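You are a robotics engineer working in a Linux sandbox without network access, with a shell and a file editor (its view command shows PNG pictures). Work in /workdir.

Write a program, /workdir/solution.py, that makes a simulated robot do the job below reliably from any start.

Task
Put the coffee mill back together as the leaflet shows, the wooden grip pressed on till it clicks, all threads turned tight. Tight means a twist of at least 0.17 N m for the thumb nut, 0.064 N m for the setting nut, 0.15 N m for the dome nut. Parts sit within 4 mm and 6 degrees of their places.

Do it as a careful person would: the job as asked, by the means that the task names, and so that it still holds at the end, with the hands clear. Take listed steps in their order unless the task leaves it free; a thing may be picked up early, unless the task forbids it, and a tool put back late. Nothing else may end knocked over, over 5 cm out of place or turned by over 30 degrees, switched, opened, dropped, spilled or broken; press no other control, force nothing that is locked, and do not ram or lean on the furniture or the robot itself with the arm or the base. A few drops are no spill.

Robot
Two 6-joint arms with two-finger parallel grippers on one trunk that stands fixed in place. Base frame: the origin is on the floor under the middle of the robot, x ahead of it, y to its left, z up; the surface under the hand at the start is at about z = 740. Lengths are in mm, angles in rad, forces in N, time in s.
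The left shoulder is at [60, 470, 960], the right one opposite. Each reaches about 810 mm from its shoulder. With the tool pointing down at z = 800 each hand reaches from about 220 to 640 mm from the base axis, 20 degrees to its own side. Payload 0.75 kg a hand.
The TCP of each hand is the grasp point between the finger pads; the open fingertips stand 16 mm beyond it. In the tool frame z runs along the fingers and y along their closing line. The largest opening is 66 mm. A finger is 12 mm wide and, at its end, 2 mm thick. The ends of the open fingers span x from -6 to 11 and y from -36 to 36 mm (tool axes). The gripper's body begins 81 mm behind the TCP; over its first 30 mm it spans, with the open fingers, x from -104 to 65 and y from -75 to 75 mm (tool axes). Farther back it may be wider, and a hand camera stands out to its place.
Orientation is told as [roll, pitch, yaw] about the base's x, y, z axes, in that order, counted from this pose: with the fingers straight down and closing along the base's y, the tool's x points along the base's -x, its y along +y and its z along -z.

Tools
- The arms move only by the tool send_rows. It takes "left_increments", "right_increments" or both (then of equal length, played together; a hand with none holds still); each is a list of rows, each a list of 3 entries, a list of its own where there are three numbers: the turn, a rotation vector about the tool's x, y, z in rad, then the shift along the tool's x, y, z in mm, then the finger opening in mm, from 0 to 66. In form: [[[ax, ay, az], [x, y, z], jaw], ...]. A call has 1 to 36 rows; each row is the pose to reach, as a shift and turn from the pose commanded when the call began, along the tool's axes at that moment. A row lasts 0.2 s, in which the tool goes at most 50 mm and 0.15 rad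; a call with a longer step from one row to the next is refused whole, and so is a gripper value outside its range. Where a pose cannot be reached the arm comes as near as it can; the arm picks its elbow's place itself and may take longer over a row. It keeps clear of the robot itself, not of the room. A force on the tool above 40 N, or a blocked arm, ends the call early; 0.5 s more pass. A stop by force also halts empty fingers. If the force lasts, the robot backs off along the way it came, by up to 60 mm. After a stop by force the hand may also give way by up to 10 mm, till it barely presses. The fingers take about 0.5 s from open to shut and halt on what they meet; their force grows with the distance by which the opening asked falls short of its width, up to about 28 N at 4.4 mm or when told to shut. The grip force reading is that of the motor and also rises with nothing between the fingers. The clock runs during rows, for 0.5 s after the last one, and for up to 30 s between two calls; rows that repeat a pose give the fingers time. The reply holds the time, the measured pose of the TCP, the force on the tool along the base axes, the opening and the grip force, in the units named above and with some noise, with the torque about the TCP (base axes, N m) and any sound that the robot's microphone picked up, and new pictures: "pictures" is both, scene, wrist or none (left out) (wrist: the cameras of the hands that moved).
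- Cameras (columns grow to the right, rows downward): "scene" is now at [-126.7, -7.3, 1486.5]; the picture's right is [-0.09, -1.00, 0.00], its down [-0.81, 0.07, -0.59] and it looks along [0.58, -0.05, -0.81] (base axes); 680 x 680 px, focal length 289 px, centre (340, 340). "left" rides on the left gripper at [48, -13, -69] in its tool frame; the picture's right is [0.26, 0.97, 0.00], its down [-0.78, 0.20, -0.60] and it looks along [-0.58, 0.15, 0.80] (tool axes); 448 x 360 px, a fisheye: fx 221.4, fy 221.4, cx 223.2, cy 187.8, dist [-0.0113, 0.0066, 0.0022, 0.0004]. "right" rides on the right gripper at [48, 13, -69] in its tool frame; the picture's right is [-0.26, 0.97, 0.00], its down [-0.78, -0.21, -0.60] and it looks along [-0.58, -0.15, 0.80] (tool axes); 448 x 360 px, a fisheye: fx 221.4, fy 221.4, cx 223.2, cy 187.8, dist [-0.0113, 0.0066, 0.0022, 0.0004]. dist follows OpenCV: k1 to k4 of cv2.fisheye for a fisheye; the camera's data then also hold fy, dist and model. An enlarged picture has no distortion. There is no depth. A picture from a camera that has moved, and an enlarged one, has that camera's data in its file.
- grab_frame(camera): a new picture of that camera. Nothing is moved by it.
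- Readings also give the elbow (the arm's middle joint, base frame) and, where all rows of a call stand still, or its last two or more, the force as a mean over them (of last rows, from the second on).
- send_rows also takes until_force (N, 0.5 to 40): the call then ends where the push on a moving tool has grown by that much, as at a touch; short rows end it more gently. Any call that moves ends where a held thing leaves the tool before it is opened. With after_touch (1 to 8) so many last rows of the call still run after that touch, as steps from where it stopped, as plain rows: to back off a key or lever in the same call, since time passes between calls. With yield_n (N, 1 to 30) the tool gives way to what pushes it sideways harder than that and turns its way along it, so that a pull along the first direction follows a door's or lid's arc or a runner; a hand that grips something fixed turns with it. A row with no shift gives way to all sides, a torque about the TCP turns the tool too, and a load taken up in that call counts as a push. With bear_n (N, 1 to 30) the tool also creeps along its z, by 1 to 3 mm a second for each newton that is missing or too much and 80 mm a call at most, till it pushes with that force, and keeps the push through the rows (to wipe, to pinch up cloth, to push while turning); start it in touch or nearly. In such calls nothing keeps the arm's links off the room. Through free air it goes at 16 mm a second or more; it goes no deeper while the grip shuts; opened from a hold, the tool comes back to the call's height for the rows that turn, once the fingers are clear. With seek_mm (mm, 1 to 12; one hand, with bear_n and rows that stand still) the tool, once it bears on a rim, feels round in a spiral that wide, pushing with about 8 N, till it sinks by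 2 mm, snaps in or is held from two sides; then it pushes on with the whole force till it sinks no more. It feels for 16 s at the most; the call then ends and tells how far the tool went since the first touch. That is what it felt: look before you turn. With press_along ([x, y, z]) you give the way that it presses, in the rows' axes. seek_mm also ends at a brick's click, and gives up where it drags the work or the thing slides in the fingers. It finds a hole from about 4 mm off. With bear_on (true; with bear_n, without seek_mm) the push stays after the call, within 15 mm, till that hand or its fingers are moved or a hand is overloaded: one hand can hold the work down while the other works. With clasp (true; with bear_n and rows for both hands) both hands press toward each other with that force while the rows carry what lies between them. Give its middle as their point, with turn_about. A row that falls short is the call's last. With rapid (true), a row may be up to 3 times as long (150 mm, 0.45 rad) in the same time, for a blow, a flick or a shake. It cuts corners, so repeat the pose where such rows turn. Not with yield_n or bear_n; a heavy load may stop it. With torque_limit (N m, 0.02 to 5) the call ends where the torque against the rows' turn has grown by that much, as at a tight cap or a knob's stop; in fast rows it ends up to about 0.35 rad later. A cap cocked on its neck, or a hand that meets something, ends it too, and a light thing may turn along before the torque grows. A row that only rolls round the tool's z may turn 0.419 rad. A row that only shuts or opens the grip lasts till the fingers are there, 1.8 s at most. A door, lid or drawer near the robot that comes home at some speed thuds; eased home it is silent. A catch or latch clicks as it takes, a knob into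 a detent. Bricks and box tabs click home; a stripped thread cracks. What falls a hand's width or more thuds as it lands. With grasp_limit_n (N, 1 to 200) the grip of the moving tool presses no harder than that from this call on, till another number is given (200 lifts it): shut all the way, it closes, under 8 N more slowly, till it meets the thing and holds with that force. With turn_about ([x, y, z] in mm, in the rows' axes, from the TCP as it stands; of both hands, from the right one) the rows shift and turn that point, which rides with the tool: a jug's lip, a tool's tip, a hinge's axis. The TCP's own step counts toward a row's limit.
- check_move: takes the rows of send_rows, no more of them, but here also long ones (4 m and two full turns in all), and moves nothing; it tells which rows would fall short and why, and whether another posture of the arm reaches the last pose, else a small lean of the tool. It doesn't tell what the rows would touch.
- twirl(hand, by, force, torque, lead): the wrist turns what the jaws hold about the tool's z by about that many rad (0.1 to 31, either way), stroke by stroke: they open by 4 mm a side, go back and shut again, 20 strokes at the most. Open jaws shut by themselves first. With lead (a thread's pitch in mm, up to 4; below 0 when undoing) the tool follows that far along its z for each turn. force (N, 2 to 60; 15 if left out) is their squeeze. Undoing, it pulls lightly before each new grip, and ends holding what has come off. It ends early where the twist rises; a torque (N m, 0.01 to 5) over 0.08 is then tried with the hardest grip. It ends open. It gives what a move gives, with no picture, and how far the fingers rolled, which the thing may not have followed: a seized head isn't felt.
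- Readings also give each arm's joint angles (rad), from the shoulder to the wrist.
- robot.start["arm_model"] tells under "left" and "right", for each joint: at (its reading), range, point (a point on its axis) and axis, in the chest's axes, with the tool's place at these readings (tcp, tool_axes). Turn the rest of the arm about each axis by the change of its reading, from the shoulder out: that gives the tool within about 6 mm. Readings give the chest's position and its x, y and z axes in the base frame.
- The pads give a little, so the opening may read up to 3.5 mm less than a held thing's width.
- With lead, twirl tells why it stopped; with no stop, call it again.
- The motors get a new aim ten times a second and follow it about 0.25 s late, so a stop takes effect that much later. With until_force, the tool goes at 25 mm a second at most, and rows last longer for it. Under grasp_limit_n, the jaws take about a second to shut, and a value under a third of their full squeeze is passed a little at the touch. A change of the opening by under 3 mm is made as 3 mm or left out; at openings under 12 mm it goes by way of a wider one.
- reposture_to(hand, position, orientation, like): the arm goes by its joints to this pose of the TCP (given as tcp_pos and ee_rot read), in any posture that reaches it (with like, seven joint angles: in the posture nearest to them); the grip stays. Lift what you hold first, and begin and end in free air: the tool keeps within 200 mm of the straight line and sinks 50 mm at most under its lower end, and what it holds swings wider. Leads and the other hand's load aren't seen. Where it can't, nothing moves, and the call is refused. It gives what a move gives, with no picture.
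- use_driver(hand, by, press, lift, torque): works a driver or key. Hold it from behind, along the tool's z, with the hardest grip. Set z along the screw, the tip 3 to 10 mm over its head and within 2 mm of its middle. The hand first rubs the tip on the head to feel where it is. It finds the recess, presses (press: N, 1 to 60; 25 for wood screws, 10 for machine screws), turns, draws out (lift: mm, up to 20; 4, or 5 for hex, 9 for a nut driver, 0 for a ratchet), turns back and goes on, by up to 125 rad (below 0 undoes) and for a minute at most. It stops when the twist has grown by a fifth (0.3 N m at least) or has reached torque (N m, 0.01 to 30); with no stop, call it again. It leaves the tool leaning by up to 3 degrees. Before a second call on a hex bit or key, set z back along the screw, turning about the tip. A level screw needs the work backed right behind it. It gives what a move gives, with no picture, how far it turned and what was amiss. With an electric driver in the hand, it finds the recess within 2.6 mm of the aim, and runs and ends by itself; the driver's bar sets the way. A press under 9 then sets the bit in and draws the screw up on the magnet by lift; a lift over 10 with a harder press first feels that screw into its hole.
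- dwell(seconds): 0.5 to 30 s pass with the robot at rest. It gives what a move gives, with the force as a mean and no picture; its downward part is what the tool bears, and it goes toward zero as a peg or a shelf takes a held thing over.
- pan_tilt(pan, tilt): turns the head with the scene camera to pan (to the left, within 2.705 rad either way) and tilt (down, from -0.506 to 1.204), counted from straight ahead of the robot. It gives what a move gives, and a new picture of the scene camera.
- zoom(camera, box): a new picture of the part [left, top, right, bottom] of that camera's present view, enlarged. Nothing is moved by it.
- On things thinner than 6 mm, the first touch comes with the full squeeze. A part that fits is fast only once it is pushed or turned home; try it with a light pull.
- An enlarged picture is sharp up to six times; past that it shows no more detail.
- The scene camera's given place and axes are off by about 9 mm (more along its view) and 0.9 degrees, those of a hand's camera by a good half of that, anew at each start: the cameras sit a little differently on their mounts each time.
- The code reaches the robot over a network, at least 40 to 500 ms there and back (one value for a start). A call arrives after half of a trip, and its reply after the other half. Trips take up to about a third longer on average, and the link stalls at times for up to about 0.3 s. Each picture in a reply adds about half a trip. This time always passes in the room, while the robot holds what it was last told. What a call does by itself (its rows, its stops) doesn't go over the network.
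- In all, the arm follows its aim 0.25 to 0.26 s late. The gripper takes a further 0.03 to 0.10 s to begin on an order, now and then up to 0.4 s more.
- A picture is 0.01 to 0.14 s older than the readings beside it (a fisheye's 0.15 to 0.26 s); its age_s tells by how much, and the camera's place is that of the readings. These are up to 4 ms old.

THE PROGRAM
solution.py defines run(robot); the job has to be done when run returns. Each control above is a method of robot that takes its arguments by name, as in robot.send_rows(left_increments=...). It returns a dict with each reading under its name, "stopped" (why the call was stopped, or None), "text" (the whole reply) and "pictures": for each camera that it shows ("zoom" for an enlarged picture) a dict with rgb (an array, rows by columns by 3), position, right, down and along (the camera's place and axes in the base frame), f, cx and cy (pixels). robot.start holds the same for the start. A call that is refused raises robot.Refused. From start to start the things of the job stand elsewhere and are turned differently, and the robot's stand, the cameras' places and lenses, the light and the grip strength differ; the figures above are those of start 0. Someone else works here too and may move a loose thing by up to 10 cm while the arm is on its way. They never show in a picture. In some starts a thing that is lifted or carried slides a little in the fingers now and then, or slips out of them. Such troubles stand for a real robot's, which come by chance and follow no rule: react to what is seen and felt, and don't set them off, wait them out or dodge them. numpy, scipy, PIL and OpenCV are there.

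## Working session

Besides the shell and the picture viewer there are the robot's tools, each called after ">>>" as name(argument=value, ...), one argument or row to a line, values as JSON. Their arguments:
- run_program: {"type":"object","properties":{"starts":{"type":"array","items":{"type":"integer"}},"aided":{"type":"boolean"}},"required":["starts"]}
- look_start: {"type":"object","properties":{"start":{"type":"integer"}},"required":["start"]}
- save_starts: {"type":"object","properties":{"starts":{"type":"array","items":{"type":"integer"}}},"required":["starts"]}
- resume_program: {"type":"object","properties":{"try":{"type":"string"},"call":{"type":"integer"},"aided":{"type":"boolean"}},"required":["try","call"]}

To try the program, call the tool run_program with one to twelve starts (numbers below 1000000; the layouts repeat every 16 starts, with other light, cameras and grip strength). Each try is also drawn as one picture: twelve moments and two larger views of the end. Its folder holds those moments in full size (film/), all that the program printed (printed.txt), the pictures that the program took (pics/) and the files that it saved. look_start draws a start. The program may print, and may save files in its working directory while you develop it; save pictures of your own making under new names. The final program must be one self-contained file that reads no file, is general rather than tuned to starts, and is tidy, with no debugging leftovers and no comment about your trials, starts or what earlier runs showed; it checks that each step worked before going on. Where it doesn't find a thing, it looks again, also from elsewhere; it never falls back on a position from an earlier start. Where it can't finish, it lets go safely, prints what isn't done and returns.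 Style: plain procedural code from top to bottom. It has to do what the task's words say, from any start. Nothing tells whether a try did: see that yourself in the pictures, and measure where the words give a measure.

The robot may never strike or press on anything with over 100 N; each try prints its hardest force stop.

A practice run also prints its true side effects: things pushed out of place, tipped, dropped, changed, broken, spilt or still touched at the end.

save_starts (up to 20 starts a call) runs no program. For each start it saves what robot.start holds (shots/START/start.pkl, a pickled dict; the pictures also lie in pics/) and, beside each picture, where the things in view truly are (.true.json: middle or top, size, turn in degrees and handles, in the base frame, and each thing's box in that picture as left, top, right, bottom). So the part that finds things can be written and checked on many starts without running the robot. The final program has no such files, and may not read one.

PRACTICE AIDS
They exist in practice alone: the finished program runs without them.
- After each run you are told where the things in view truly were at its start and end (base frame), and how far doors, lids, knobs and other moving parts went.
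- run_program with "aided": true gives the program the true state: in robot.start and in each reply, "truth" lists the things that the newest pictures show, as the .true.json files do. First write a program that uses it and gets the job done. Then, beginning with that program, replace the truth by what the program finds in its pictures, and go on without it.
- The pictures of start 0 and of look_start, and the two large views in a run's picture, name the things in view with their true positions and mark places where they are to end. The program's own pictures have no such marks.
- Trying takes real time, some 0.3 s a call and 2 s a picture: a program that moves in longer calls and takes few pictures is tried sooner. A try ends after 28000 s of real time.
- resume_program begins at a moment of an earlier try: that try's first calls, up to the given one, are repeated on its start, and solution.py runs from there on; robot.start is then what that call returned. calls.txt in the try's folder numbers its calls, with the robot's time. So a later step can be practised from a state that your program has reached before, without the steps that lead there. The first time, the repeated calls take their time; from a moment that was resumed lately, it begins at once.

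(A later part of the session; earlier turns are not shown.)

```bash
cd /workdir && cat src/4_arm.py src/5_plan.py
```

```text
# ---------------------------------------------------------------- the arms

SHOULDERS = {'left': np.array([60., 470, 960]), 'right': np.array([60., -470, 960])}
UPPER_ARM, FOREARM, HAND = 305.85, 300.0, 199.7
LOWEST, HIGHEST = np.array([-3, -1.2, .4, -2.2, .35, -2.6]), np.array([3, 1.41, 2.7, 2.2, 2.1, 2.6])
GIVE = np.array([5, 5, 5, 30, 30, 30]) / 1000  # rad for each N m
DOWN = np.diag([-1., 1, -1])
ROBOT = {}  # the link to the robot and its latest readings
ARMS = {hand: dict(errors=np.zeros(9),  # of the six joint readings and of the shoulder's place
                   mount=np.eye(4),  # how the hand's camera is off its given place
                   command=None,  # the joint angles last commanded
                   goal=None,  # the joint angles that they were to bring about
                   way=np.zeros(6),  # the direction in which each joint last went, against its friction
                   bias=np.zeros(6),  # what else each joint trails by, as under a load
                   held=None,  # the name of the part in the fingers
                   grip=None,  # the tool's pose in that part's frame
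                   origin=None,  # where that part was taken from
                   jaw=66.0, width=0.0, barring=False) for hand in SHOULDERS}


class Mishap(Exception):
    """A step didn't go as planned."""


def succeeds(action, *arguments):
    try:
        action(*arguments)
    except Mishap as mishap:
        print(f'Setback: {mishap}.')
        return False
    return True


def call(control, **arguments):
    try:
        reply = getattr(ROBOT['link'], control)(**arguments)
    except ROBOT['link'].Refused as refusal:
        raise Mishap(f'{control} was refused: {refusal}') from None
    if 'left_tcp_pos' in reply:
        ROBOT['now'] = reply
    return reply


def reading(hand, what):
    return ROBOT['now'][f'{hand}_{what}']


def aim(place, yaw, tilt=0):
    """The tool's pose with the fingers tilted from straight down toward the direction yaw (degrees)."""
    return frame(place, turn([0, 0, np.radians(yaw)]) @ turn([0, -np.radians(tilt), 0]) @ DOWN)


def chain(hand, angles):
    """A point on each joint's axis, the axes, and the tool's pose."""
    axes, axis_list = np.eye(3), []
    for angle, about in zip(angles, (2, 1, 1, 2, 1, 2)):
        axis_list.append(axes[:, about])
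        axes = axes @ turn(np.eye(3)[about] * angle)
    shoulder = SHOULDERS[hand]
    elbow = shoulder + UPPER_ARM * turn(axis_list[1] * angles[1])[:, 2]
    wrist = elbow + FOREARM * axis_list[3]
    points = np.array([shoulder, shoulder, elbow, wrist, wrist, wrist])
    return points, np.array(axis_list), frame(wrist + HAND * axes[:, 2], axes)


def forward(hand, angles):
    return chain(hand, angles)[2]


def inverse(hand, pose):
    wrist = pose[:3, 3] - HAND * pose[:3, 2] - SHOULDERS[hand]
    elbow = np.arccos(min(1, (wrist @ wrist - UPPER_ARM ** 2 - FOREARM ** 2) / (2 * UPPER_ARM * FOREARM)))
    swing = np.arctan2(wrist[1], wrist[0])
    lean = np.arccos(wrist[2] / norm(wrist)) - np.arctan2(FOREARM * np.sin(elbow), UPPER_ARM + FOREARM * np.cos(elbow))
    rest = (turn([0, 0, swing]) @ turn([0, lean + elbow, 0])).T @ pose[:3, :3]
    return np.array([swing, lean, elbow, np.arctan2(rest[1, 2], rest[0, 2]), np.arccos(np.clip(rest[2, 2], -1, 1)),
                     np.arctan2(rest[2, 1], -rest[2, 0])])


def true_pose(hand, angles, errors=None):
    errors = ARMS[hand]['errors'] if errors is None else errors
    return frame(errors[6:]) @ forward(hand, angles + errors[:6])


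def angles_for(hand, pose):
    errors = ARMS[hand]['errors']
    return inverse(hand, frame(-errors[6:]) @ pose) - errors[:6]


def read_pose(hand):
    return frame(reading(hand, 'tcp_pos'), Rotation.from_euler('xyz', reading(hand, 'ee_rot')).as_matrix() @ DOWN)


def joints(hand):
    return inverse(hand, read_pose(hand))


def tool(hand):
    return true_pose(hand, joints(hand))


def lag(hand, angles):
    """How far the soft joints trail their command: by friction, by the links' weight and by the load."""
    points, axes, pose = chain(hand, angles)
    weight = np.zeros(6)
    for mass, middle, borne_by in ((.8, points[1:3].mean(0), 2), (.9, points[2:4].mean(0), 3),
                                   (.9, apply(pose, [-12, 0, -115]), 6)):
        weight[:borne_by] += (axes * np.cross(middle - points, [0, 0, -.00981 * mass])).sum(1)[:borne_by]
    friction = ARMS[hand]['way'] * [4, 3 + 1.25 * abs(weight[1]), 8, 2.6, 2.1, 5]
    return (friction - weight * [0, 2.45, 2.75, 10, 6, 0]) / 1000 + ARMS[hand]['bias']


def learn_lag(hand):
    """Takes what the arm now trails by as what it will trail by on its further way."""
    arm = ARMS[hand]
    arm['goal'] = joints(hand)
    arm['bias'] += arm['command'] - arm['goal'] - lag(hand, arm['goal'])


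def anchor(hand):
    """Commands the present pose outright, so that the rows that follow start from a known command."""
    arm = ARMS[hand]
    arm.update(goal=joints(hand), way=np.zeros(6), bias=np.zeros(6))
    command = arm['goal'] + lag(hand, arm['goal'])
    pose = forward(hand, command)
    call('reposture_to', hand=hand, position=pose[:3, 3].tolist(), like=reading(hand, 'joint angles'),
         orientation=Rotation.from_matrix(pose[:3, :3] @ DOWN).as_euler('xyz').tolist())
    arm['command'] = command


def lost_load(hand):
    return ARMS[hand]['held'] and reading(hand, 'width') < .4 * ARMS[hand]['width'] - .5


def send(hand, commands, **options):
    """Sends one row for each set of joint angles. Tells whether the torque limit among the options ended the call."""
    arm = ARMS[hand]
    for first in range(0, len(commands), 36):
        start = inv(forward(hand, arm['command']))
        steps = [change_to(start @ forward(hand, angles), np.eye(4)) for angles in commands[first:first + 36]]
        rows = [[step[3:].tolist(), step[:3].tolist(), float(arm['jaw'])] for step in steps]
        reply = call('send_rows', **{f'{hand}_increments': rows}, **options)
        arm['command'] = commands[first:first + 36][-1]
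        if reply['stopped'] or 'out of reach' in reply['text']:
            arm['command'] = joints(hand)
            anchor(hand)
        if reply['stopped']:
            if 'torque' not in reply['stopped']:
                raise Mishap(reply['stopped'])
            return True
    if lost_load(hand):
        raise Mishap(f'the {arm["held"]} left the fingers')
    return False


def wait_till_still(hand):
    for _ in range(12):
        before = joints(hand)
        call('dwell', seconds=.5)
        if np.abs(joints(hand) - before).max() < .004:
            return


def follow(hand, path, settle=True):
    """Leads the joints through a list of angles. To settle, the command ends where friction keeps them still."""
    arm, commands = ARMS[hand], []
    for angles in path:
        arm['way'] = np.clip(arm['way'] + (angles - arm['goal']) / .002, -1, 1)
        arm['goal'] = angles
        commands.append(angles + lag(hand, angles))
    if settle:
        arm['way'] = np.zeros(6)
        commands += [commands[-1], arm['goal'] + lag(hand, arm['goal'])]
    send(hand, commands)
    if np.abs(joints(hand) - arm['goal']).max() > .03:
        wait_till_still(hand)


def path_between(hand, start, end, speed, straight):
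    """Joint angles, row by row, that ease from start to end at no more than speed mm a row."""
    first = forward(hand, start)
    change = change_to(forward(hand, end), first)

    def on_the_way(share):
        return inverse(hand, nudged(first, share * change)) if straight else start + share * (end - start)

    poses = [forward(hand, on_the_way(share)) for share in np.linspace(0, 1, 9)]
    steps = np.array([change_to(b, a) for a, b in zip(poses, poses[1:])])
    rows = max(norm(steps[:, :3], axis=1).max() / speed, norm(steps[:, 3:], axis=1).max() / min(.12, speed / 170),
               np.abs(end - start).max() / 8 / .16)
    count = int(np.ceil(4 * np.pi * rows + .01))
    return [on_the_way((1 - np.cos(np.pi * (i + 1) / count)) / 2) for i in range(count)]


def move(hand, pose, speed=8, settle=True):
    follow(hand, path_between(hand, ARMS[hand]['goal'], angles_for(hand, pose), speed, True), settle)


def move_exactly(hand, pose, speed=8):
    move(hand, pose, speed)
    if np.abs(pose[:3, 3] - tool(hand)[:3, 3]).max() > 1.5:
        learn_lag(hand)
        move(hand, pose, 5)


def trim(hand, pose):
    """Brings the fingertips onto their line by the wrist alone, whose joints stick the least."""
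    for _ in range(3):
        miss = apply(inv(tool(hand)) @ pose, [0, 0, 10])[:2]
        if norm(miss) < .7:
            return
        _, axes, now = chain(hand, joints(hand))
        change = np.linalg.solve((HAND + 10) * (np.cross(axes[3:5], now[:3, 2]) @ now[:3, :2]).T, miss)
        send(hand, [ARMS[hand]['command'] + np.r_[0, 0, 0, change, 0]])
        ARMS[hand]['goal'] = joints(hand)


def shift(hand, by, rows=1):
    """Shifts the command as it stands; against something solid that makes about 0.6 N for each mm."""
    start = forward(hand, ARMS[hand]['command'])
    send(hand, [inverse(hand, frame(np.multiply(by, (i + 1) / rows)) @ start) for i in range(rows)])
    ARMS[hand]['goal'] = joints(hand)


def roll(hand, angle, rate=.4, **options):
    """Turns the wrist, clockwise as seen from behind the tool."""
    count = int(abs(angle) / rate) + 1
    start = ARMS[hand]['command']
    stopped = send(hand, [start + np.eye(6)[5] * angle * (i + 1) / count for i in range(count)], **options)
    ARMS[hand]['goal'] = joints(hand)
    return stopped


def set_jaw(hand, opening):
    ARMS[hand]['jaw'] = min(66, opening)
    send(hand, [ARMS[hand]['command']] * 2)
    return reading(hand, 'width')


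def press(hand, force):
    """Bears straight down on what the tool touches, by straining the soft joints as that force does."""
    arm = ARMS[hand]
    points, axes, pose = chain(hand, joints(hand))
    give = GIVE * (axes * np.cross(pose[:3, 3] - points, [0, 0, -force / 1000])).sum(1)
    arm.update(goal=joints(hand), way=np.zeros(6), bias=np.zeros(6))
    send(hand, np.linspace(arm['command'], arm['goal'] + lag(hand, arm['goal']) + give, 4)[1:])


def glide(hand, pose, depth, point, step=1.2, force=4.0):
    """Sinks in small steps till the tool is depth below the pose, keeping a point of the tool on its line.

    Gives False where something bears the tool with the force before it gets there.
    """
    outward = turn([0, 0, joints(hand)[0]])
    free, least, before, push = [], np.inf, np.inf, 3
    for count in range(90):
        out, aside, above = (apply(tool(hand), point) - apply(pose, point)) @ outward
        if above < -depth:
            return True
        least = min(least, above + step * count)
        late = above + step * count - least
        if late < 2 and len(free) < 8:
            free.append(reading(hand, 'force')[2])
        if late > 1.5 * force + 10 or late > force + 2.5 and reading(hand, 'force')[2] > np.median(free) + force:
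            break
        least += .1
        push = min(6, push + .7) if abs(aside) > 1 and abs(aside - before) < .25 else 3  # the shoulder sticks
        before, wound = aside, 500 * (ARMS[hand]['command'][0] - joints(hand)[0])
        shift(hand, outward @ [np.clip(-.3 * out, -.2, .2) * step,
                               -.6 * aside - push * np.clip(aside / .6, -1, 1) - wound, -step])
    return False


# ---------------------------------------------------------------- grips and ways

FINGER_BULK = [(16, -6, 11, 0, 2), (-27, -19, 24, 0, 23), (-50, -28, 32, 5, 31), (-80, -28, 32, 6, 33)]
FINGER_PLANES = [np.unique(ConvexHull(corners).equations.round(4), axis=0) for corners in finger_slices(FINGER_BULK)]
BODY_BULK = [np.vstack([grid((-21, 21), (-75, 75), (-104, -80)), grid((-33, 33), (-25, 25), (-104, -80))]),
             grid((30, 65), (-29, 29), (-92, -65)), grid((-116, -20), (-24, 24), (-148, -96)),
             grid((-32, 32), (-32, 32), (-230, -100))]
BODY_CORNERS = np.vstack(BODY_BULK)
BODY_PLANES = [np.unique(ConvexHull(corners).equations.round(4), axis=0) for corners in BODY_BULK]
# The robot's own base plate, and a wall behind the parts that keeps the hands off the leaflet.
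BOUNDS = np.vstack([grid((120, 150, 180), span(400, 8), (810, 830)),
                    [(730 + .15 * up, y, TABLE + up) for y in range(-560, -50, 12) for up in range(0, 360, 12)]])
ANY_TILT = (-90, 90)
MAKESHIFT = 200  # the cost of a grip that will only do for moving a part on the table
CRAMPED = 2000  # the cost of a grip for which the fingers have to nudge something aside
WORK = dict(spot=None,  # where the mill is put together
            reserved=[],  # the room kept for it till it is there
            strays=[],  # parts that have to be looked for
            missed=[],  # poses in which the fingers failed to grip
            turned={})  # how far each nut has been turned


def opening_for(width):
    return min(66, max(width, 16) + 14)


def proper_grips(kind):
    """The ways to hold a part: the tool's pose in the part's frame, the width held and how much worse the grip is."""
    if kind == 'hopper':  # by its sloping wall
        wall = frame([0, -37.5, 24], turn([np.radians(27), 0, 0]))
        return [(wall @ aim([0, 0, 0], yaw, tilt) @ frame([-2, 0, -8]), 3, abs(tilt))
                for yaw in (0, 180) for tilt in (0, -20, 20)]
    spots = {  # x, y, height of the fingertips, directions of the tool, width
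        'case': [(-52.9, y, z, (90, -90), 8) for y in (-12, 0, 12) for z in (66, 71)]
        + [(x, -49.7, z, (0,), 14.3) for x in (-12, 0) for z in (66, 71)],
        'board': [(41.2, 0, 1.5, (90, -90), 41.6), (0, 41.2, 1.5, (0, 180), 41.6)],
        'tray': [(-26, 0, 14, (0, 180), 56.8)],
        'ring': [(0, 0, 17, (0,), 52)],
        'spindle': [(0, 0, 82, (0,), 8)],
        'bridge': [(0, 0, -3, (90,), 18)],
        'thumb': [(0, 0, 2.5, (15,), 24.1)],
        'spacer': [(0, 0, 2.5, (0,), 16)],
        'setting': [(0, 0, 2, (0,), 32.3)],
        'crank': [(0, 0, 2, (78, 90, 102, -78, -90, -102), 19.2)],
        'collar': [(0, 0, 2, (0,), 18)],
        'dome': [(0, 0, 2, (22.5,), 23.3)],
        'grip': [(0, 0, 19, (0,), 28)]}[kind]
    grips = []
    for x, y, low, yaws, width in spots:
        for tilt in (0, 12, 24, 35, 43, 50, 56, -12, -24, -35, -43, -50):
            height = low + 5 * np.cos(np.radians(tilt)) + 8.5 * abs(np.sin(np.radians(tilt)))
            pads = frame([-3 * np.sign(tilt) or -2 * (kind != 'dome'), 0, -11])
            worse = max(tilt, -1.3 * tilt) + min(abs(x), abs(y))
            grips += [(aim([x, y, height], yaw, tilt) @ pads, width, worse) for yaw in yaws]
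    return grips


def makeshift_grips(kind):
    """Ways to hold a part from any side, for when it has fallen or is hemmed in."""
    if kind == 'board':
        return [(flat(yaw=askew) @ grip, width + .7, worse + MAKESHIFT)
                for grip, width, worse in proper_grips(kind) for askew in (-9, 9)]
    spots = {  # the place between the pads, the stance in which the closing line is level, its direction, the width
        'case': [((52.9, 0, 75), 0, 90, 8), ((0, 49.7, 75), 0, 0, 14.3)],
        'tray': [((0, 0, 18), 0, 0, 56.8)] + [((5, y, 24), 0, 0, 3.8) for y in (-26.5, 26.5)]
        + [((5, y, 15.6), 90, 0, 31.3) for y in (-23, 23)],
        'ring': [((0, 0, 22), 0, 0, 52), ((0, 0, 9), 0, 0, 40.2)],
        'spindle': [((0, 0, 42), 0, 0, 8)],
        'hopper': [((0, 28.8, 3), 0, 0, 3), ((0, 0, 2), 0, 0, 60.8)],
        'bridge': [((0, y, 2.9), roll, 90, width) for y in span(40, 20) for roll, width in ((0, 18), (90, 5.8))],
        'thumb': [((0, 0, 8), 0, 0, 24.1)],
        'spacer': [((0, 0, 6), 0, 0, 16)],
        'setting': [((0, 0, 5), 0, 18, 32.3)],
        'crank': [((0, 0, 7), 0, 90, 19.2), ((0, 0, 6.9), 90, 90, 13.8)]
        + [((0, y, 2.6), roll, 90, width) for y in (-30, -52) for roll, width in ((0, 10.8), (90, 5.3))],
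        'collar': [((0, 0, 4), 0, 0, 18)],
        'dome': [((0, 0, 6), 0, 0, 23.3)],
        'grip': [((0, 0, 27), 0, 0, 28), ((0, 0, 9), 0, 0, 17.8)]}[kind]
    return [(frame(place, stance(kind, roll)[:3, :3].T) @ aim([0, 0, 0], yaw + about, tilt) @ frame([-2, 0, -11]),
             width, MAKESHIFT + norm(place - DOTS[kind].mean(0)))
            for place, roll, yaw, width in spots for about in all_round(1 + (kind in (*SYMMETRY, 'hopper')))
            for tilt in all_round(36)]


# Grips come in families, whose members differ only by a turn that the part's shape doesn't show.
GRIPS = {kind: [([flat(yaw=yaw) @ grip for yaw in all_round({**SYMMETRY, **FLATS}.get(kind, 24))], width, worse)
                for grip, width, worse in proper_grips(kind) + makeshift_grips(kind)] for kind in TINTS}


def obstacles(*apart_from):
    return np.vstack([BOUNDS, *WORK['reserved'], *(dots_of(name) for name in THINGS if name not in apart_from)])


def gaps(pose, opening, dots):
    """How far the dots stay from the gripper's body and from its fingers."""
    dots = apply(inv(pose), dots)
    dots = dots[(np.abs(dots - [-25, 0, -105]) < [115, 100, 145]).all(1)]
    beside = np.c_[dots[:, 0], np.abs(dots[:, 1]) - opening / 2, dots[:, 2]]
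    return [min((planes[:, :3] @ near.T + planes[:, 3:]).max(0).min(initial=25) for planes in bulk)
            for near, bulk in ((dots, BODY_PLANES), (beside, FINGER_PLANES))]


def strain(hand, pose, rise=0):
    """How awkward a pose is for the arm; infinite where it can't reach it, or rise from it."""
    angles = np.array([angles_for(hand, pose), angles_for(hand, raised(pose, rise))])
    if (angles < LOWEST).any() or (angles > HIGHEST).any():
        return np.inf
    _, shoulder, elbow, forearm, _, wrist = angles[0]
    return (1000 * max(0, shoulder - 1.34) + 60 * max(0, .75 - elbow) + 200 * max(0, .6 - angles[:, 2].min())
            + 10 * abs(forearm) + 3 * abs(wrist))


def sunk(pose, opening):
    """How far the fingertips would reach into the table."""
    return max(0, TABLE + .5 - apply(pose, grid((-2, 9), (-opening / 2, opening / 2), [16]))[:, 2].min())


def holds(name, pose, wanted, leaving=False):
    """For each wanted hand and family of grips that can hold a part in a pose: the least cost and its grip."""
    kind, dots, own = kind_of(name), obstacles(name), dots_of(name, pose)
    dots = dots[norm(dots[:, :2] - pose[:2, 3], axis=1) < 230]
    rise = ENTRIES[kind][1] + 8 if own[:, 2].min() > TABLE + 50 else 60
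    best = {}
    for hand, family in wanted:
        grips, width, _ = GRIPS[kind][family]
        for grip in grips:
            there, opening = pose @ grip, opening_for(width)
            headroom = (BODY_CORNERS @ there[2, :3]).min() + there[2, 3] - TABLE
            if headroom < 1.5 or sunk(there, opening) > 6 + 8 * leaving:
                continue
            cost = strain(hand, there, rise) + 100 * abs(there[2, 1]) + 10 * sunk(there, opening)
            if cost >= best.get((hand, family), [np.inf])[0]:
                continue
            body, fingers = np.min([gaps(raised(there, up), opening - 6 * leaving, dots) for up in (0, 30)], 0)
            own_body, own_fingers = np.min([gaps(raised(there, up), opening, own) for up in (0, 8)], 0)
            room = min(body, fingers + 2, 2 * own_body, headroom)
            if min(body, 2 * own_body) < 1.5 or own_fingers < -.5 or leaving and room < 1.5:
                continue
            cost += (200 / room if room > 1.5 else CRAMPED + 100 * (1.5 - room)) + 60 * (own_fingers < .8)
            cost += 300 * sum(norm(change_to(there, miss) * [1, 1, 1, 40, 40, 40]) < 14 for miss in WORK['missed'])
            if cost < best.get((hand, family), [np.inf])[0]:
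                best[hand, family] = cost, grip
    return best


def any_hold(name):
    return [(hand, family) for hand in ARMS for family in range(len(GRIPS[kind_of(name)]))]


def final_holds(name, goal, tilts):
    """The proper grips with which a part can be left at its goal, with the tool's tilt within limits."""
    families = [family for family, (grips, _, worse) in enumerate(GRIPS[kind_of(name)]) if worse < MAKESHIFT
                and tilts[0] - 3 < -np.degrees(np.arcsin((goal @ grips[0])[2, 0])) < tilts[1] + 3]
    return holds(name, goal, [(hand, family) for hand in ARMS for family in families], True)


def best_carry(name, taking, leaving, goal):
    """The best of the holds that do for both taking and leaving: cost, hand, grip, width and the part's end pose."""
    plans = [(np.inf,)]
    for hand, family in sorted(taking.keys() & leaving.keys()):
        (cost, grip), (more, last_grip) = taking[hand, family], leaving[hand, family]
        _, width, worse = GRIPS[kind_of(name)][family]
        plans.append((cost + more + worse, hand, grip, width, goal @ last_grip @ inv(grip)))
    return min(plans, key=lambda plan: plan[0])


def lifted(hand, angles, height):
    """The joint angles with the tool brought up to a height, and drawn in where the arm is too short for that."""
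    pose = true_pose(hand, angles)
    if pose[2, 3] > height - 5:
        return angles
    for inward in range(0, 120, 10):
        angles = angles_for(hand, frame([*unit(SHOULDERS[hand][:2] - pose[:2, 3]) * inward, height - pose[2, 3]]) @ pose)
        if angles[2] > .55:
            break
    return np.clip(angles, LOWEST - .2, HIGHEST + [0, 0, 0, .2, 0, .2])


def room_along(hand, corners, dots):
    """The least room that the hand and its load have on a way, apart from near its ends."""
    arm = ARMS[hand]
    poses = [true_pose(hand, angles) for a, b in zip(corners, corners[1:])
             for angles in np.linspace(a, b, 2 + int(np.abs(b - a) @ [22, 22, 14, 7, 7, 3]))]
    tree, room = cKDTree(dots), 25
    for pose in poses:
        here = min(gaps(pose, arm['width'] if arm['held'] else arm['jaw'], dots))
        if arm['held']:
            load = dots_of(arm['held'], pose @ inv(arm['grip']))
            load = load[::len(load) // 400 + 1]
            here = min(here, tree.query(load, distance_upper_bound=25)[0].min(), load[:, 2].min() - TABLE)
        from_end = min(norm(change_to(pose, end) * [1, 1, 1, 60, 60, 60]) for end in (poses[0], poses[-1]))
        room = min(room, here + max(0, 20 - from_end / 4))
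    return room


def travel(hand, pose, speed=36):
    """Goes to a pose by the lowest way that clears everything."""
    arm = ARMS[hand]
    if arm['held'] != 'case':
        arm['bias'] = np.zeros(6)
    start, end, dots, ways = arm['goal'], angles_for(hand, pose), obstacles(arm['held'])[::3], []
    for height in np.arange(min(pose[2, 3], tool(hand)[2, 3], 1000), 1070, 30):
        corners = [start, lifted(hand, start, height), lifted(hand, end, height), end]
        ways.append((room_along(hand, corners, dots), corners))
        if ways[-1][0] > 19:
            break
    corners = max(ways, key=lambda way: way[0])[1]
    follow(hand, [angles for a, b in zip(corners, corners[1:]) if a is not b
                  for angles in path_between(hand, a, b, speed, False)])


def park(*hands):
    for hand in hands:
        pose = aim([340, 390 * np.sign(SHOULDERS[hand][1]), 1020], 0)
        if norm(tool(hand)[:3, 3] - pose[:3, 3]) > 30 and not ARMS[hand]['barring']:
            travel(hand, pose)


def other(hand):
    return 'left' if hand == 'right' else 'right'


def hover_over(place, height):
    """Brings an open hand to a height over a place, or higher if there is no room, and gives that hand."""
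    dots, ways = obstacles()[::2], [(np.inf, None, None)]
    for more, yaw, tilt in grid((0, 40, 80, 130), all_round(12), (0, 24, 43)):
        pose = aim(place, yaw, tilt) @ frame([0, 0, -height - more])
        if min(gaps(pose, 66, dots)) > 18:
            ways += [(strain(hand, pose) + tilt + 2 * more, hand, pose) for hand in ARMS]
    _, hand, pose = min(ways, key=lambda way: way[0])
    if hand:
        park(other(hand))
        ARMS[hand]['jaw'] = 66
        travel(hand, pose)
    return hand
```

```bash
cd /workdir && cat src/7_handle.py; cat src/9_dev.py
```

```text
# ---------------------------------------------------------------- taking and leaving parts

def viewing(pose):
    """The pose from which to look at what the fingers would hold; a tilted hand carries its camera lower."""
    return raised(pose, 45 - 55 * min(0, pose[2, 0]))


def take(hand, name, grip, width):
    """Grips the part over which the hand hovers."""
    arm, pose = ARMS[hand], raised(THINGS[name] @ grip, sunk(THINGS[name] @ grip, opening_for(width)))
    move_exactly(hand, raised(pose, 26))
    move(hand, raised(pose, 13), 6, settle=False)
    if glide(hand, pose, -1.2, [0, 0, 10], 2):
        trim(hand, pose)
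    else:
        press(hand, 0)
    held = set_jaw(hand, 0)
    if not width - 4.5 < held < width + 2.5:
        set_jaw(hand, opening_for(width))
        move(hand, raised(pose, 45))
        WORK['missed'].append(pose)
        WORK['strays'].append(name)
        raise Mishap(f'the fingers did not close on the {name} as they should')
    arm.update(held=name, grip=inv(THINGS[name]) @ pose, width=held, origin=THINGS[name])


def reach_for(hand, name, grip, width):
    """Goes to a part and grips it if it is still where it was; if not, finds it again and gives False."""
    expected = THINGS[name]
    park(other(hand))
    ARMS[hand]['jaw'] = opening_for(max(width, 28))
    travel(hand, viewing(expected @ grip))
    if not locate(hand, name):
        find_again(name)
    elif norm(THINGS[name][:3, 3] - expected[:3, 3]) < 6:
        ARMS[hand]['jaw'] = opening_for(width)
        take(hand, name, grip, width)
    return ARMS[hand]['held'] == name


def let_go(hand, rise=50):
    arm = ARMS[hand]
    press(hand, 0)
    pose = tool(hand)
    THINGS[arm['held']], arm['held'] = pose @ inv(arm['grip']), None
    set_jaw(hand, opening_for(arm['width']) - 3)
    learn_lag(hand)
    if rise:
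        move(hand, raised(pose, rise), 10)


def set_down(hand, pose):
    """Puts the held part on the table or on its rest, and looks how it has come to lie."""
    arm = ARMS[hand]
    name, goal = arm['held'], pose @ arm['grip']
    goal = raised(goal, sunk(goal, opening_for(arm['width'])))
    travel(hand, raised(goal, 50), 20 if name == 'case' else 30)
    learn_lag(hand)
    move_exactly(hand, raised(goal, 24))
    move(hand, raised(goal, 10), 6, settle=False)
    glide(hand, goal, 1, [0, 0, 10], 2.5, 8 if name == 'case' else 3)
    let_go(hand, (viewing(goal) - goal)[2, 3])
    THINGS[name] = aligned(THINGS[name], pose[:3, 2])
    THINGS[name][2, 3] = pose[2, 3] if pose[2, 3] > TABLE + 7 else TABLE
    stayed_upright = max(tilt_of(pose), tilt_of(arm['origin'])) < 1
    if not (stayed_upright and locate(hand, name) or examine(name)):
        find_again(name)


def in_the_way(name, pose):
    """Whether a part stands where the mill is to be built, or where the tray goes into it."""
    x, y, _ = apply(inv(WORK['spot']), dots_of(name, pose)).T
    return ((np.abs(x) < 115) & (np.abs(y) < 115) | (x < 0) & (np.abs(y) < 62) & (x > -290)).any()


def free_spots(name, pose, goal, room):
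    """Places on the table for a part in a stance, with room round it; those that make the least detour come first."""
    others, footprint = cKDTree(obstacles(name)[:, :2]), DOTS[kind_of(name)][::len(DOTS[kind_of(name)]) // 150 + 1]
    upright = tilt_of(pose) < 1
    yaws, step = all_round(1 if upright and kind_of(name) not in SYMMETRY else 12), 20 if upright else 40
    spots = grid(range(260, 601, step), span(280, step), yaws)
    detours = sum(weight * norm(spots[:, :2] - middle_of(name, end)[:2], axis=1)
                  + (tilt_of(THINGS[name]) < 30) * ((spots[:, 2] - yaw_of(end) + 180) % 360 - 180) ** 2 / 50
                  for end, weight in ((THINGS[name], 1), (goal, 1.5)))
    for x, y, yaw in spots[np.argsort(detours)]:
        spot = flat(x, y, 0, yaw) @ pose
        dots = apply(spot, footprint)[:, :2]
        if (norm([x, y] - WORK['spot'][:2, 3]) > 135 + room and dots[:, 1].max() < 335 - room
                and others.query(dots, distance_upper_bound=room)[0].min() > room and not in_the_way(name, spot)):
            yield spot


def plan_aside(name, taking, pose, goal, onward):
    """Plans how to bring a part into a stance at a free spot; onward gives the cost of going on from a spot."""
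    for room in (45, 25, 12):
        plans = []
        for _, spot in zip(range(80), free_spots(name, pose, goal, room)):
            cost, *plan = best_carry(name, taking, holds(name, spot, taking, True), spot)
            more = onward(spot) if plan else np.inf
            if more < CRAMPED:
                plans.append((cost + more, plan))
            if len(plans) == (4 if tilt_of(pose) < 1 and kind_of(name) not in SYMMETRY else 12):
                break
        if plans:
            return min(plans, key=lambda entry: entry[0])[1]


def put_aside(name, goal, tilts):
    """Moves a part to a spot from which it can be brought to the goal.

    A toppled part is stood up there, or else turned so that it can be, or else tipped as far as the arm allows.
    """
    taking, placing = holds(name, THINGS[name], any_hold(name)), final_holds(name, goal, tilts)
    if not taking:
        raise Mishap(f'no hand can get at the {name}')

    def to_goal(spot):
        return best_carry(name, holds(name, spot, placing), placing, goal)[0]

    def to_upright(spot):
        upright, lying = flat(*spot[:2, 3], TABLE), holds(name, spot, any_hold(name))
        return best_carry(name, lying, holds(name, upright, lying, True), upright)[0]

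    tilt, choices = tilt_of(THINGS[name]), [(stance(name), to_goal)]
    if 60 < tilt < 110 and kind_of(name) not in SYMMETRY:
        choices.append((stance(name, tilt), to_upright))
    for lean in (0, 45, 65, 88, 110, 135):
        for way in all_round(4 if lean and kind_of(name) in SYMMETRY else 1) if lean < max(1, tilt - 30) else ():
            axes = turn([0, np.radians(lean), 0]) @ turn([0, 0, np.radians(way)]) @ stance(name)[:3, :3]
            choices.append((grounded(name, axes), lambda spot: 0))
    choices.append((grounded(name, THINGS[name][:3, :3]), lambda spot: 0))
    plan = next(filter(None, (plan_aside(name, taking, pose, goal, onward) for pose, onward in choices)), None)
    if not plan:
        raise Mishap(f'no hand can bring the {name} to its place')
    hand, grip, width, end = plan
    if reach_for(hand, name, grip, width):
        move(hand, raised(tool(hand), 40))
        locate_load(hand)
        set_down(hand, end)


def way_for(name, goal, tilts):
    """Plans how to bring a part to the goal; where no one grip will do, it first moves the part on the table."""
    for _ in range(9):
        placing = final_holds(name, goal, tilts)
        cost, *plan = best_carry(name, holds(name, THINGS[name], placing), placing, goal)
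        if cost < CRAMPED and tilt_of(THINGS[name]) < 30:
            return plan
        put_aside(name, goal, tilts)
    raise Mishap(f'no hand can bring the {name} to its place')


def grasp(name, goal, tilts=ANY_TILT):
    """Grips a part so that it can be brought to the goal. Gives the hand and the pose in which the part will arrive."""
    for _ in range(5):
        hand, grip, width, end = way_for(name, goal, tilts)
        if reach_for(hand, name, grip, width):
            return hand, end
    raise Mishap(f'the {name} could not be gripped')


# ================================================================ development hook
import time as _time, pickle as _pickle, base64 as _b64, traceback as _tb, resource as _res
np.set_printoptions(precision=1, suppress=True, linewidth=220)
cv2.setNumThreads(1)
_N = {'mill case': 'case', 'grounds tray': 'tray', 'top board': 'board', 'burr ring': 'ring', 'burr spindle': 'spindle', 'red hopper': 'hopper', 'iron bridge': 'bridge', 'white spacer': 'spacer', 'mill crank': 'crank', 'brass collar': 'collar', 'thumb nut': 'thumb', 'setting nut': 'setting', 'dome nut': 'dome', 'wooden grip': 'grip'}
_D = dict(n=0, truth=[], log=[], view=None, fit=None, pic=None)
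_G = globals()
def _p(*a): print(f"[{_D['n']} {ROBOT['now'].get('t', 0):.0f}s]", *a, file=_D['f'], flush=True)
def _wrap(name):
    def deco(f):
        if name in _G:
            old = _G[name]; _G[name] = lambda *a, **k: f(old, *a, **k)
    return deco
def _desc(T): return f"{T[:3,3]} az{(np.degrees(np.arctan2(T[1,1],T[0,1]))+90)%360-180:.0f}/t{-np.degrees(np.arcsin(T[2,0])):.0f}"
def _err(name, pose=None):
    pose = THINGS[name] if pose is None else pose; k = kind_of(name); V = SHAPES[k]['corners']
    c = apply(pose, (V.min(0) + V.max(0)) / 2); T = [t for t in _D['truth'] if _N.get(t['name']) == k]
    if not T: return f'{name} {pose[:3,3]} y{yaw_of(pose):.1f} t{tilt_of(pose):.1f}'
    t = min(T, key=lambda t: norm(c - t['centre'])); m = 360 / {**SYMMETRY, **FLATS}.get(k, 1e9)
    return f"{name} {pose[:3,3]} y{yaw_of(pose):.0f} ERR{c - t['centre']} dy{(yaw_of(pose) - t['yaw'] - 90 + m / 2) % m - m / 2:.1f} t{tilt_of(pose):.1f}/{t.get('tilt')}"
@_wrap('call')
def _(old, control, **k):
    r = old(control, **k); _D['n'] += 1
    if r.get('pictures'): _D['truth'] = r.get('truth') or []
    _D['log'].append((_D['n'], control, {'k': list(k)} | {a: b for a, b in r.items() if a not in ('pictures', 'text') and (a != 'truth' or r.get('pictures'))}))
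    news = [l for l in r['text'].split('\n') if l and not l.startswith(('left', 'right', 'chest', 'head', 't:', 'stops so', 'picture')) or 'reach' in l]
    if news and control not in ('zoom', 'grab_frame', 'pan_tilt') or r.get('stopped'): _p('NEWS', control, str(news)[:300])
    return r
@_wrap('fit')
def _(old, views, pieces, *a):
    old(views, pieces, *a); _D['fit'] = views, pieces
def _draw(tag, which=-1):
    if not _D['fit']: return
    views, pieces = _D['fit']; view = views[which]
    keep = {k: v for k, v in view.items() if k in ('f', 'centre', 'dist', 'size')}
    names = {id(s): k for k, s in SHAPES.items()}; names.update({id(FINGERS[s]): f'F{s}' for s in FINGERS}); names.update({id(FINGERTIPS[s]): f'T{s}' for s in FINGERS})
    pk = lambda shapes: [(names[id(s)], o) for s, o in shapes]
    _pickle.dump(dict(keep, n=view.get('n'), rig=view['rig']['pose'], mount=view['mount'], screens=pk(view['screens']), truth=_D['truth'], before=_D.get('before'),
                      pieces=[dict(t, shapes=pk(t['shapes'])) for t in view.get('shows', pieces)]), open(f"v{_D['n']:04d}_{tag.replace(' ', '')}.pkl", 'wb'))
def _state():
    strip = lambda v: {k: x for k, x in v.items() if k in ('f', 'centre', 'dist', 'size', 'mount')}
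    return _pickle.dumps(dict(THINGS=THINGS, BUILT=BUILT, WORK=WORK, n=_D['n'], ARMS={h: {k: strip(v) if k == 'lens' else v for k, v in a.items()} for h, a in ARMS.items()},
                              SCENE={k: strip(v) if k == 'view' else v for k, v in SCENE.items()}, now={k: v for k, v in ROBOT['now'].items() if k.startswith(('left', 'right'))}))
@_wrap('view_of')
def _(old, *a):
    _D['before'] = _state(); return dict(old(*a), n=_D['n'])
@_wrap('search')
def _(old, views, name, *a, **k):
    r = old(views, name, *a, **k)
    if not k: _p('search', name, f'{r[0]:.2f}', None if r[1] is None else _err(name, r[1]))
    return r
@_wrap('search_any_way_up')
def _(old, views, name, *a, **k):
    r = old(views, name, *a, **k); _p('SEARCH', len(views), len(a), f'{r[0]:.2f}', name if r[1] is None else _err(name, r[1]))
    if a:
        for i, v in enumerate(views): _D['fit'] = [v], [part(name, (1, 1, 1, 1, 1, 1), r[1])]; _draw(f'sea{i}_' + name)
    return r
@_wrap('match')
def _(old, *a):
    r = old(*a); _D.setdefault('M', []).append(r); return r
@_wrap('match_any_way_up')
def _(old, view, name):
    _D['M'] = []; t = old(view, name); _D['fit'] = [view], [t]
    _p('EXAMINE', f"{t['score']:.2f}/{t['seen']}", _err(name, t['pose']), '|', ' '.join(f"{tilt_of(m['pose']):.0f}:{evidence(m):.0f}" for m in _D['M'])); _draw('exa_' + name); return t
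@_wrap('find_mount')
def _(old, hand):
    try: old(hand)
    finally: _p('mount', hand, change_to(ARMS[hand]['mount'], np.eye(4)) * [1, 1, 1, 57, 57, 57], f"{_D['fit'][0][0]['rig']['score']:.2f}"); _draw('mount', 0)
@_wrap('place_view')
def _(old, hand, view):
    r = old(hand, view); g = view['rig']; _p('place_view', hand, r, f"{g['score']:.2f}/{g['seen']}", change_to(g['pose'], g['guess']) * [1, 1, 1, 57, 57, 57]); _draw('cal'); return r
@_wrap('solve_errors')
def _(old, hand, views):
    old(hand, views); _D['res' + hand] = np.array([change_to(v['rig']['pose'], true_pose(hand, v['joints'])) * [1, 1, 1, 57, 57, 57] for v in views])
@_wrap('calibrate')
def _(old, views):
    old(views)
    for h in ARMS: _p('errors', h, np.degrees(ARMS[h]['errors'][:6]), ARMS[h]['errors'][6:], 'rms', (_D['res' + h] ** 2).mean(0) ** .5 * [1, 1, 1, 10, 10, 10], len(_D['res' + h]))
    _draw('scene', 1)
    if _D['truth']: call('grab_frame', camera='scene')
    for n in THINGS: _p('  ', _err(n))
@_wrap('locate')
def _(old, hand, name, *a):
    before = THINGS[name]; r = old(hand, name, *a); t = _D['fit'][1][0]
    _p('locate', hand, r, f"{t['score']:.2f}/{t['seen']}", 'moved', change_to(t['pose'], before)[:3], _err(name, t['pose'])); _draw('loc_' + name); return r
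@_wrap('locate_load')
def _(old, hand):
    arm = ARMS[hand]; name = arm['held']
    try: return old(hand)
    finally:
        t = _D['fit'][1][0]; _p('load', f"{t['score']:.2f}/{t['seen']}", change_to(t['pose'], frame([3, 0, 9])) * [1, 1, 1, 57, 57, 57], _err(name, tool(hand) @ inv(arm['grip']))); _draw('load_' + name)
@_wrap('locate_mill')
def _(old, view, *a, **k):
    before = THINGS['case']; r = None
    try: r = old(view, *a, **k); return r
    finally:
        _p('mill', change_to(THINGS['case'], before) * [1, 1, 1, 57, 57, 57], ' '.join(f"{n[:3]} {t['score']:.2f}/{t['seen']}" for n, t in r.items()) if r else _D['fit'][1][0]['score']); _draw('mill')
        for n in dict.fromkeys(['case', *(['spindle'] if 'spindle' in BUILT else []), *BUILT[-1:], *(a[0] if a else [])]): _p('   .', _err(n))
@_wrap('take')
def _(old, hand, name, grip, width):
    try: old(hand, name, grip, width)
    finally: _p('take', hand, name, _desc(tool(hand)), 'miss', change_to(inv(THINGS[name] @ grip) @ tool(hand), np.eye(4)) * [1, 1, 1, 57, 57, 57], 'w', reading(hand, 'width'))
@_wrap('let_go')
def _(old, hand, *a):
    _p('let_go', _desc(tool(hand)), 'w', reading(hand, 'width')); old(hand, *a)
@_wrap('send')
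def _(old, hand, *a, **k):
    r = old(hand, *a, **k); _D['log'][-1][2].update(hand=hand, cmd=ARMS[hand]['command'].copy(), q=joints(hand)); return r
@_wrap('grip_nut')
def _(old, hand, name, *a):
    r = old(hand, name, *a); _p('grip_nut', f'h={r:.2f}', 'miss', change_to(tool(hand), nut_grip(hand, name)) * [1, 1, 1, 57, 57, 57], 'w', reading(hand, 'width')); return r
@_wrap('turn_nut')
def _(old, hand, name, *a, **k):
    T = tool(hand); r = old(hand, name, *a, **k); _p('turn', r, f'q6 {joints(hand)[5]:.2f}', tool(hand)[:3, 3] - T[:3, 3], 'Mz', reading(hand, 'moment')[2], 'Fz', reading(hand, 'force')[2], 'w', reading(hand, 'width')); return r
@_wrap('twist')
def _(old, hand):
    r = old(hand); _p('twist', f'{r:.3f}', [e[2][hand + '_moment'][2] for e in _D['log'][-4:]]); return r
@_wrap('centre_camera')
def _(old, hand, *a):
    m = ARMS[hand]['mount']; old(hand, *a); _p('centre', (ARMS[hand]['mount'] - m)[:3, 3])
@_wrap('locate_crank')
def _(old, hand, *a):
    try: return old(hand, *a)
    finally: t = _D['fit'][1][0]; _p('crank', f"{t['score']:.2f}/{t['seen']}", change_to(t['pose'], t['guess']) * [1, 1, 1, 57, 57, 57], _err('crank', t['pose'])); _draw('crank')
@_wrap('vantage')
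def _(old, hand, pose, marks):
    r = old(hand, pose, marks); _p('vantage', (r - pose)[:3, 3], _desc(r)); return r
@_wrap('put_aside')
def _(old, name, *a):
    _p('put_aside', name); old(name, *a)
@_wrap('shift')
def _(old, hand, *a, **k):
    old(hand, *a, **k)
    if 'trace' in _D: _D['trace'].append((tool(hand), reading(hand, 'force')[2]))
@_wrap('glide')
def _(old, hand, pose, depth, point, *a, **k):
    _D['trace'] = [(tool(hand), reading(hand, 'force')[2])]; r = None
    try: r = old(hand, pose, depth, point, *a, **k); return r
    finally:
        E = np.array([np.r_[apply(T, point) - apply(pose, point), f] for T, f in _D.pop('trace')])[-14:].T
        _p('glide', r, depth, *(['\n     x', E[0], '\n     y', E[1], '\n     z', E[2], '\n     F', E[3]] if not r else ['at0', E[:3, np.abs(E[2]).argmin()], 'end', E[:, -1]]))
_oi = Mishap.__init__
def _mi(self, *a):
    _oi(self, *a); _p('MISHAP', *a); _D['mis'] = _D.get('mis', 0) + 1
    if _D['mis'] > 6: raise RuntimeError(a)
Mishap.__init__ = _mi
def _step(i, title, f):
    def g(*a):
        _D.setdefault(f's{i}', None) or _D.update({f's{i}': open(f'state{i}.pkl', 'wb').write(_state())}); _p(f'======== step {i} {title} cpu {_time.process_time():.0f}'); return f(*a)
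    return g
_run = run
def run(robot):
    _D['f'] = open('log.txt', 'w'); ROBOT.update(link=robot, now=robot.start)
    STEPS[:] = [(t, _step(i, t, f), *a) for i, (t, f, *a) in enumerate(STEPS)][_FIRST:_LAST + 1]
    if _STATE:
        S = _pickle.loads(_b64.b64decode(_STATE)); THINGS.update(S['THINGS']); BUILT[:] = S['BUILT']; WORK.update(S['WORK']); SCENE.update(S['SCENE']); _D['n'] = S['n']
        for h in ARMS: ARMS[h].update(S['ARMS'][h])
        for k, v in S['now'].items(): robot.start.setdefault(k, v)
    try: _G.get('_main', _run)(robot)
    except Exception: print(_tb.format_exc()[-100 if _D.get('mis', 0) > 6 else -700:])
    _pickle.dump(_D['log'], open('calls.pkl', 'wb')); open(f'state{_LAST + 1}.pkl', 'wb').write(_state())
    print('calls', _D['n'], 'cpu', round(_time.process_time()), 'MB', _res.getrusage(0).ru_maxrss // 1024)
```

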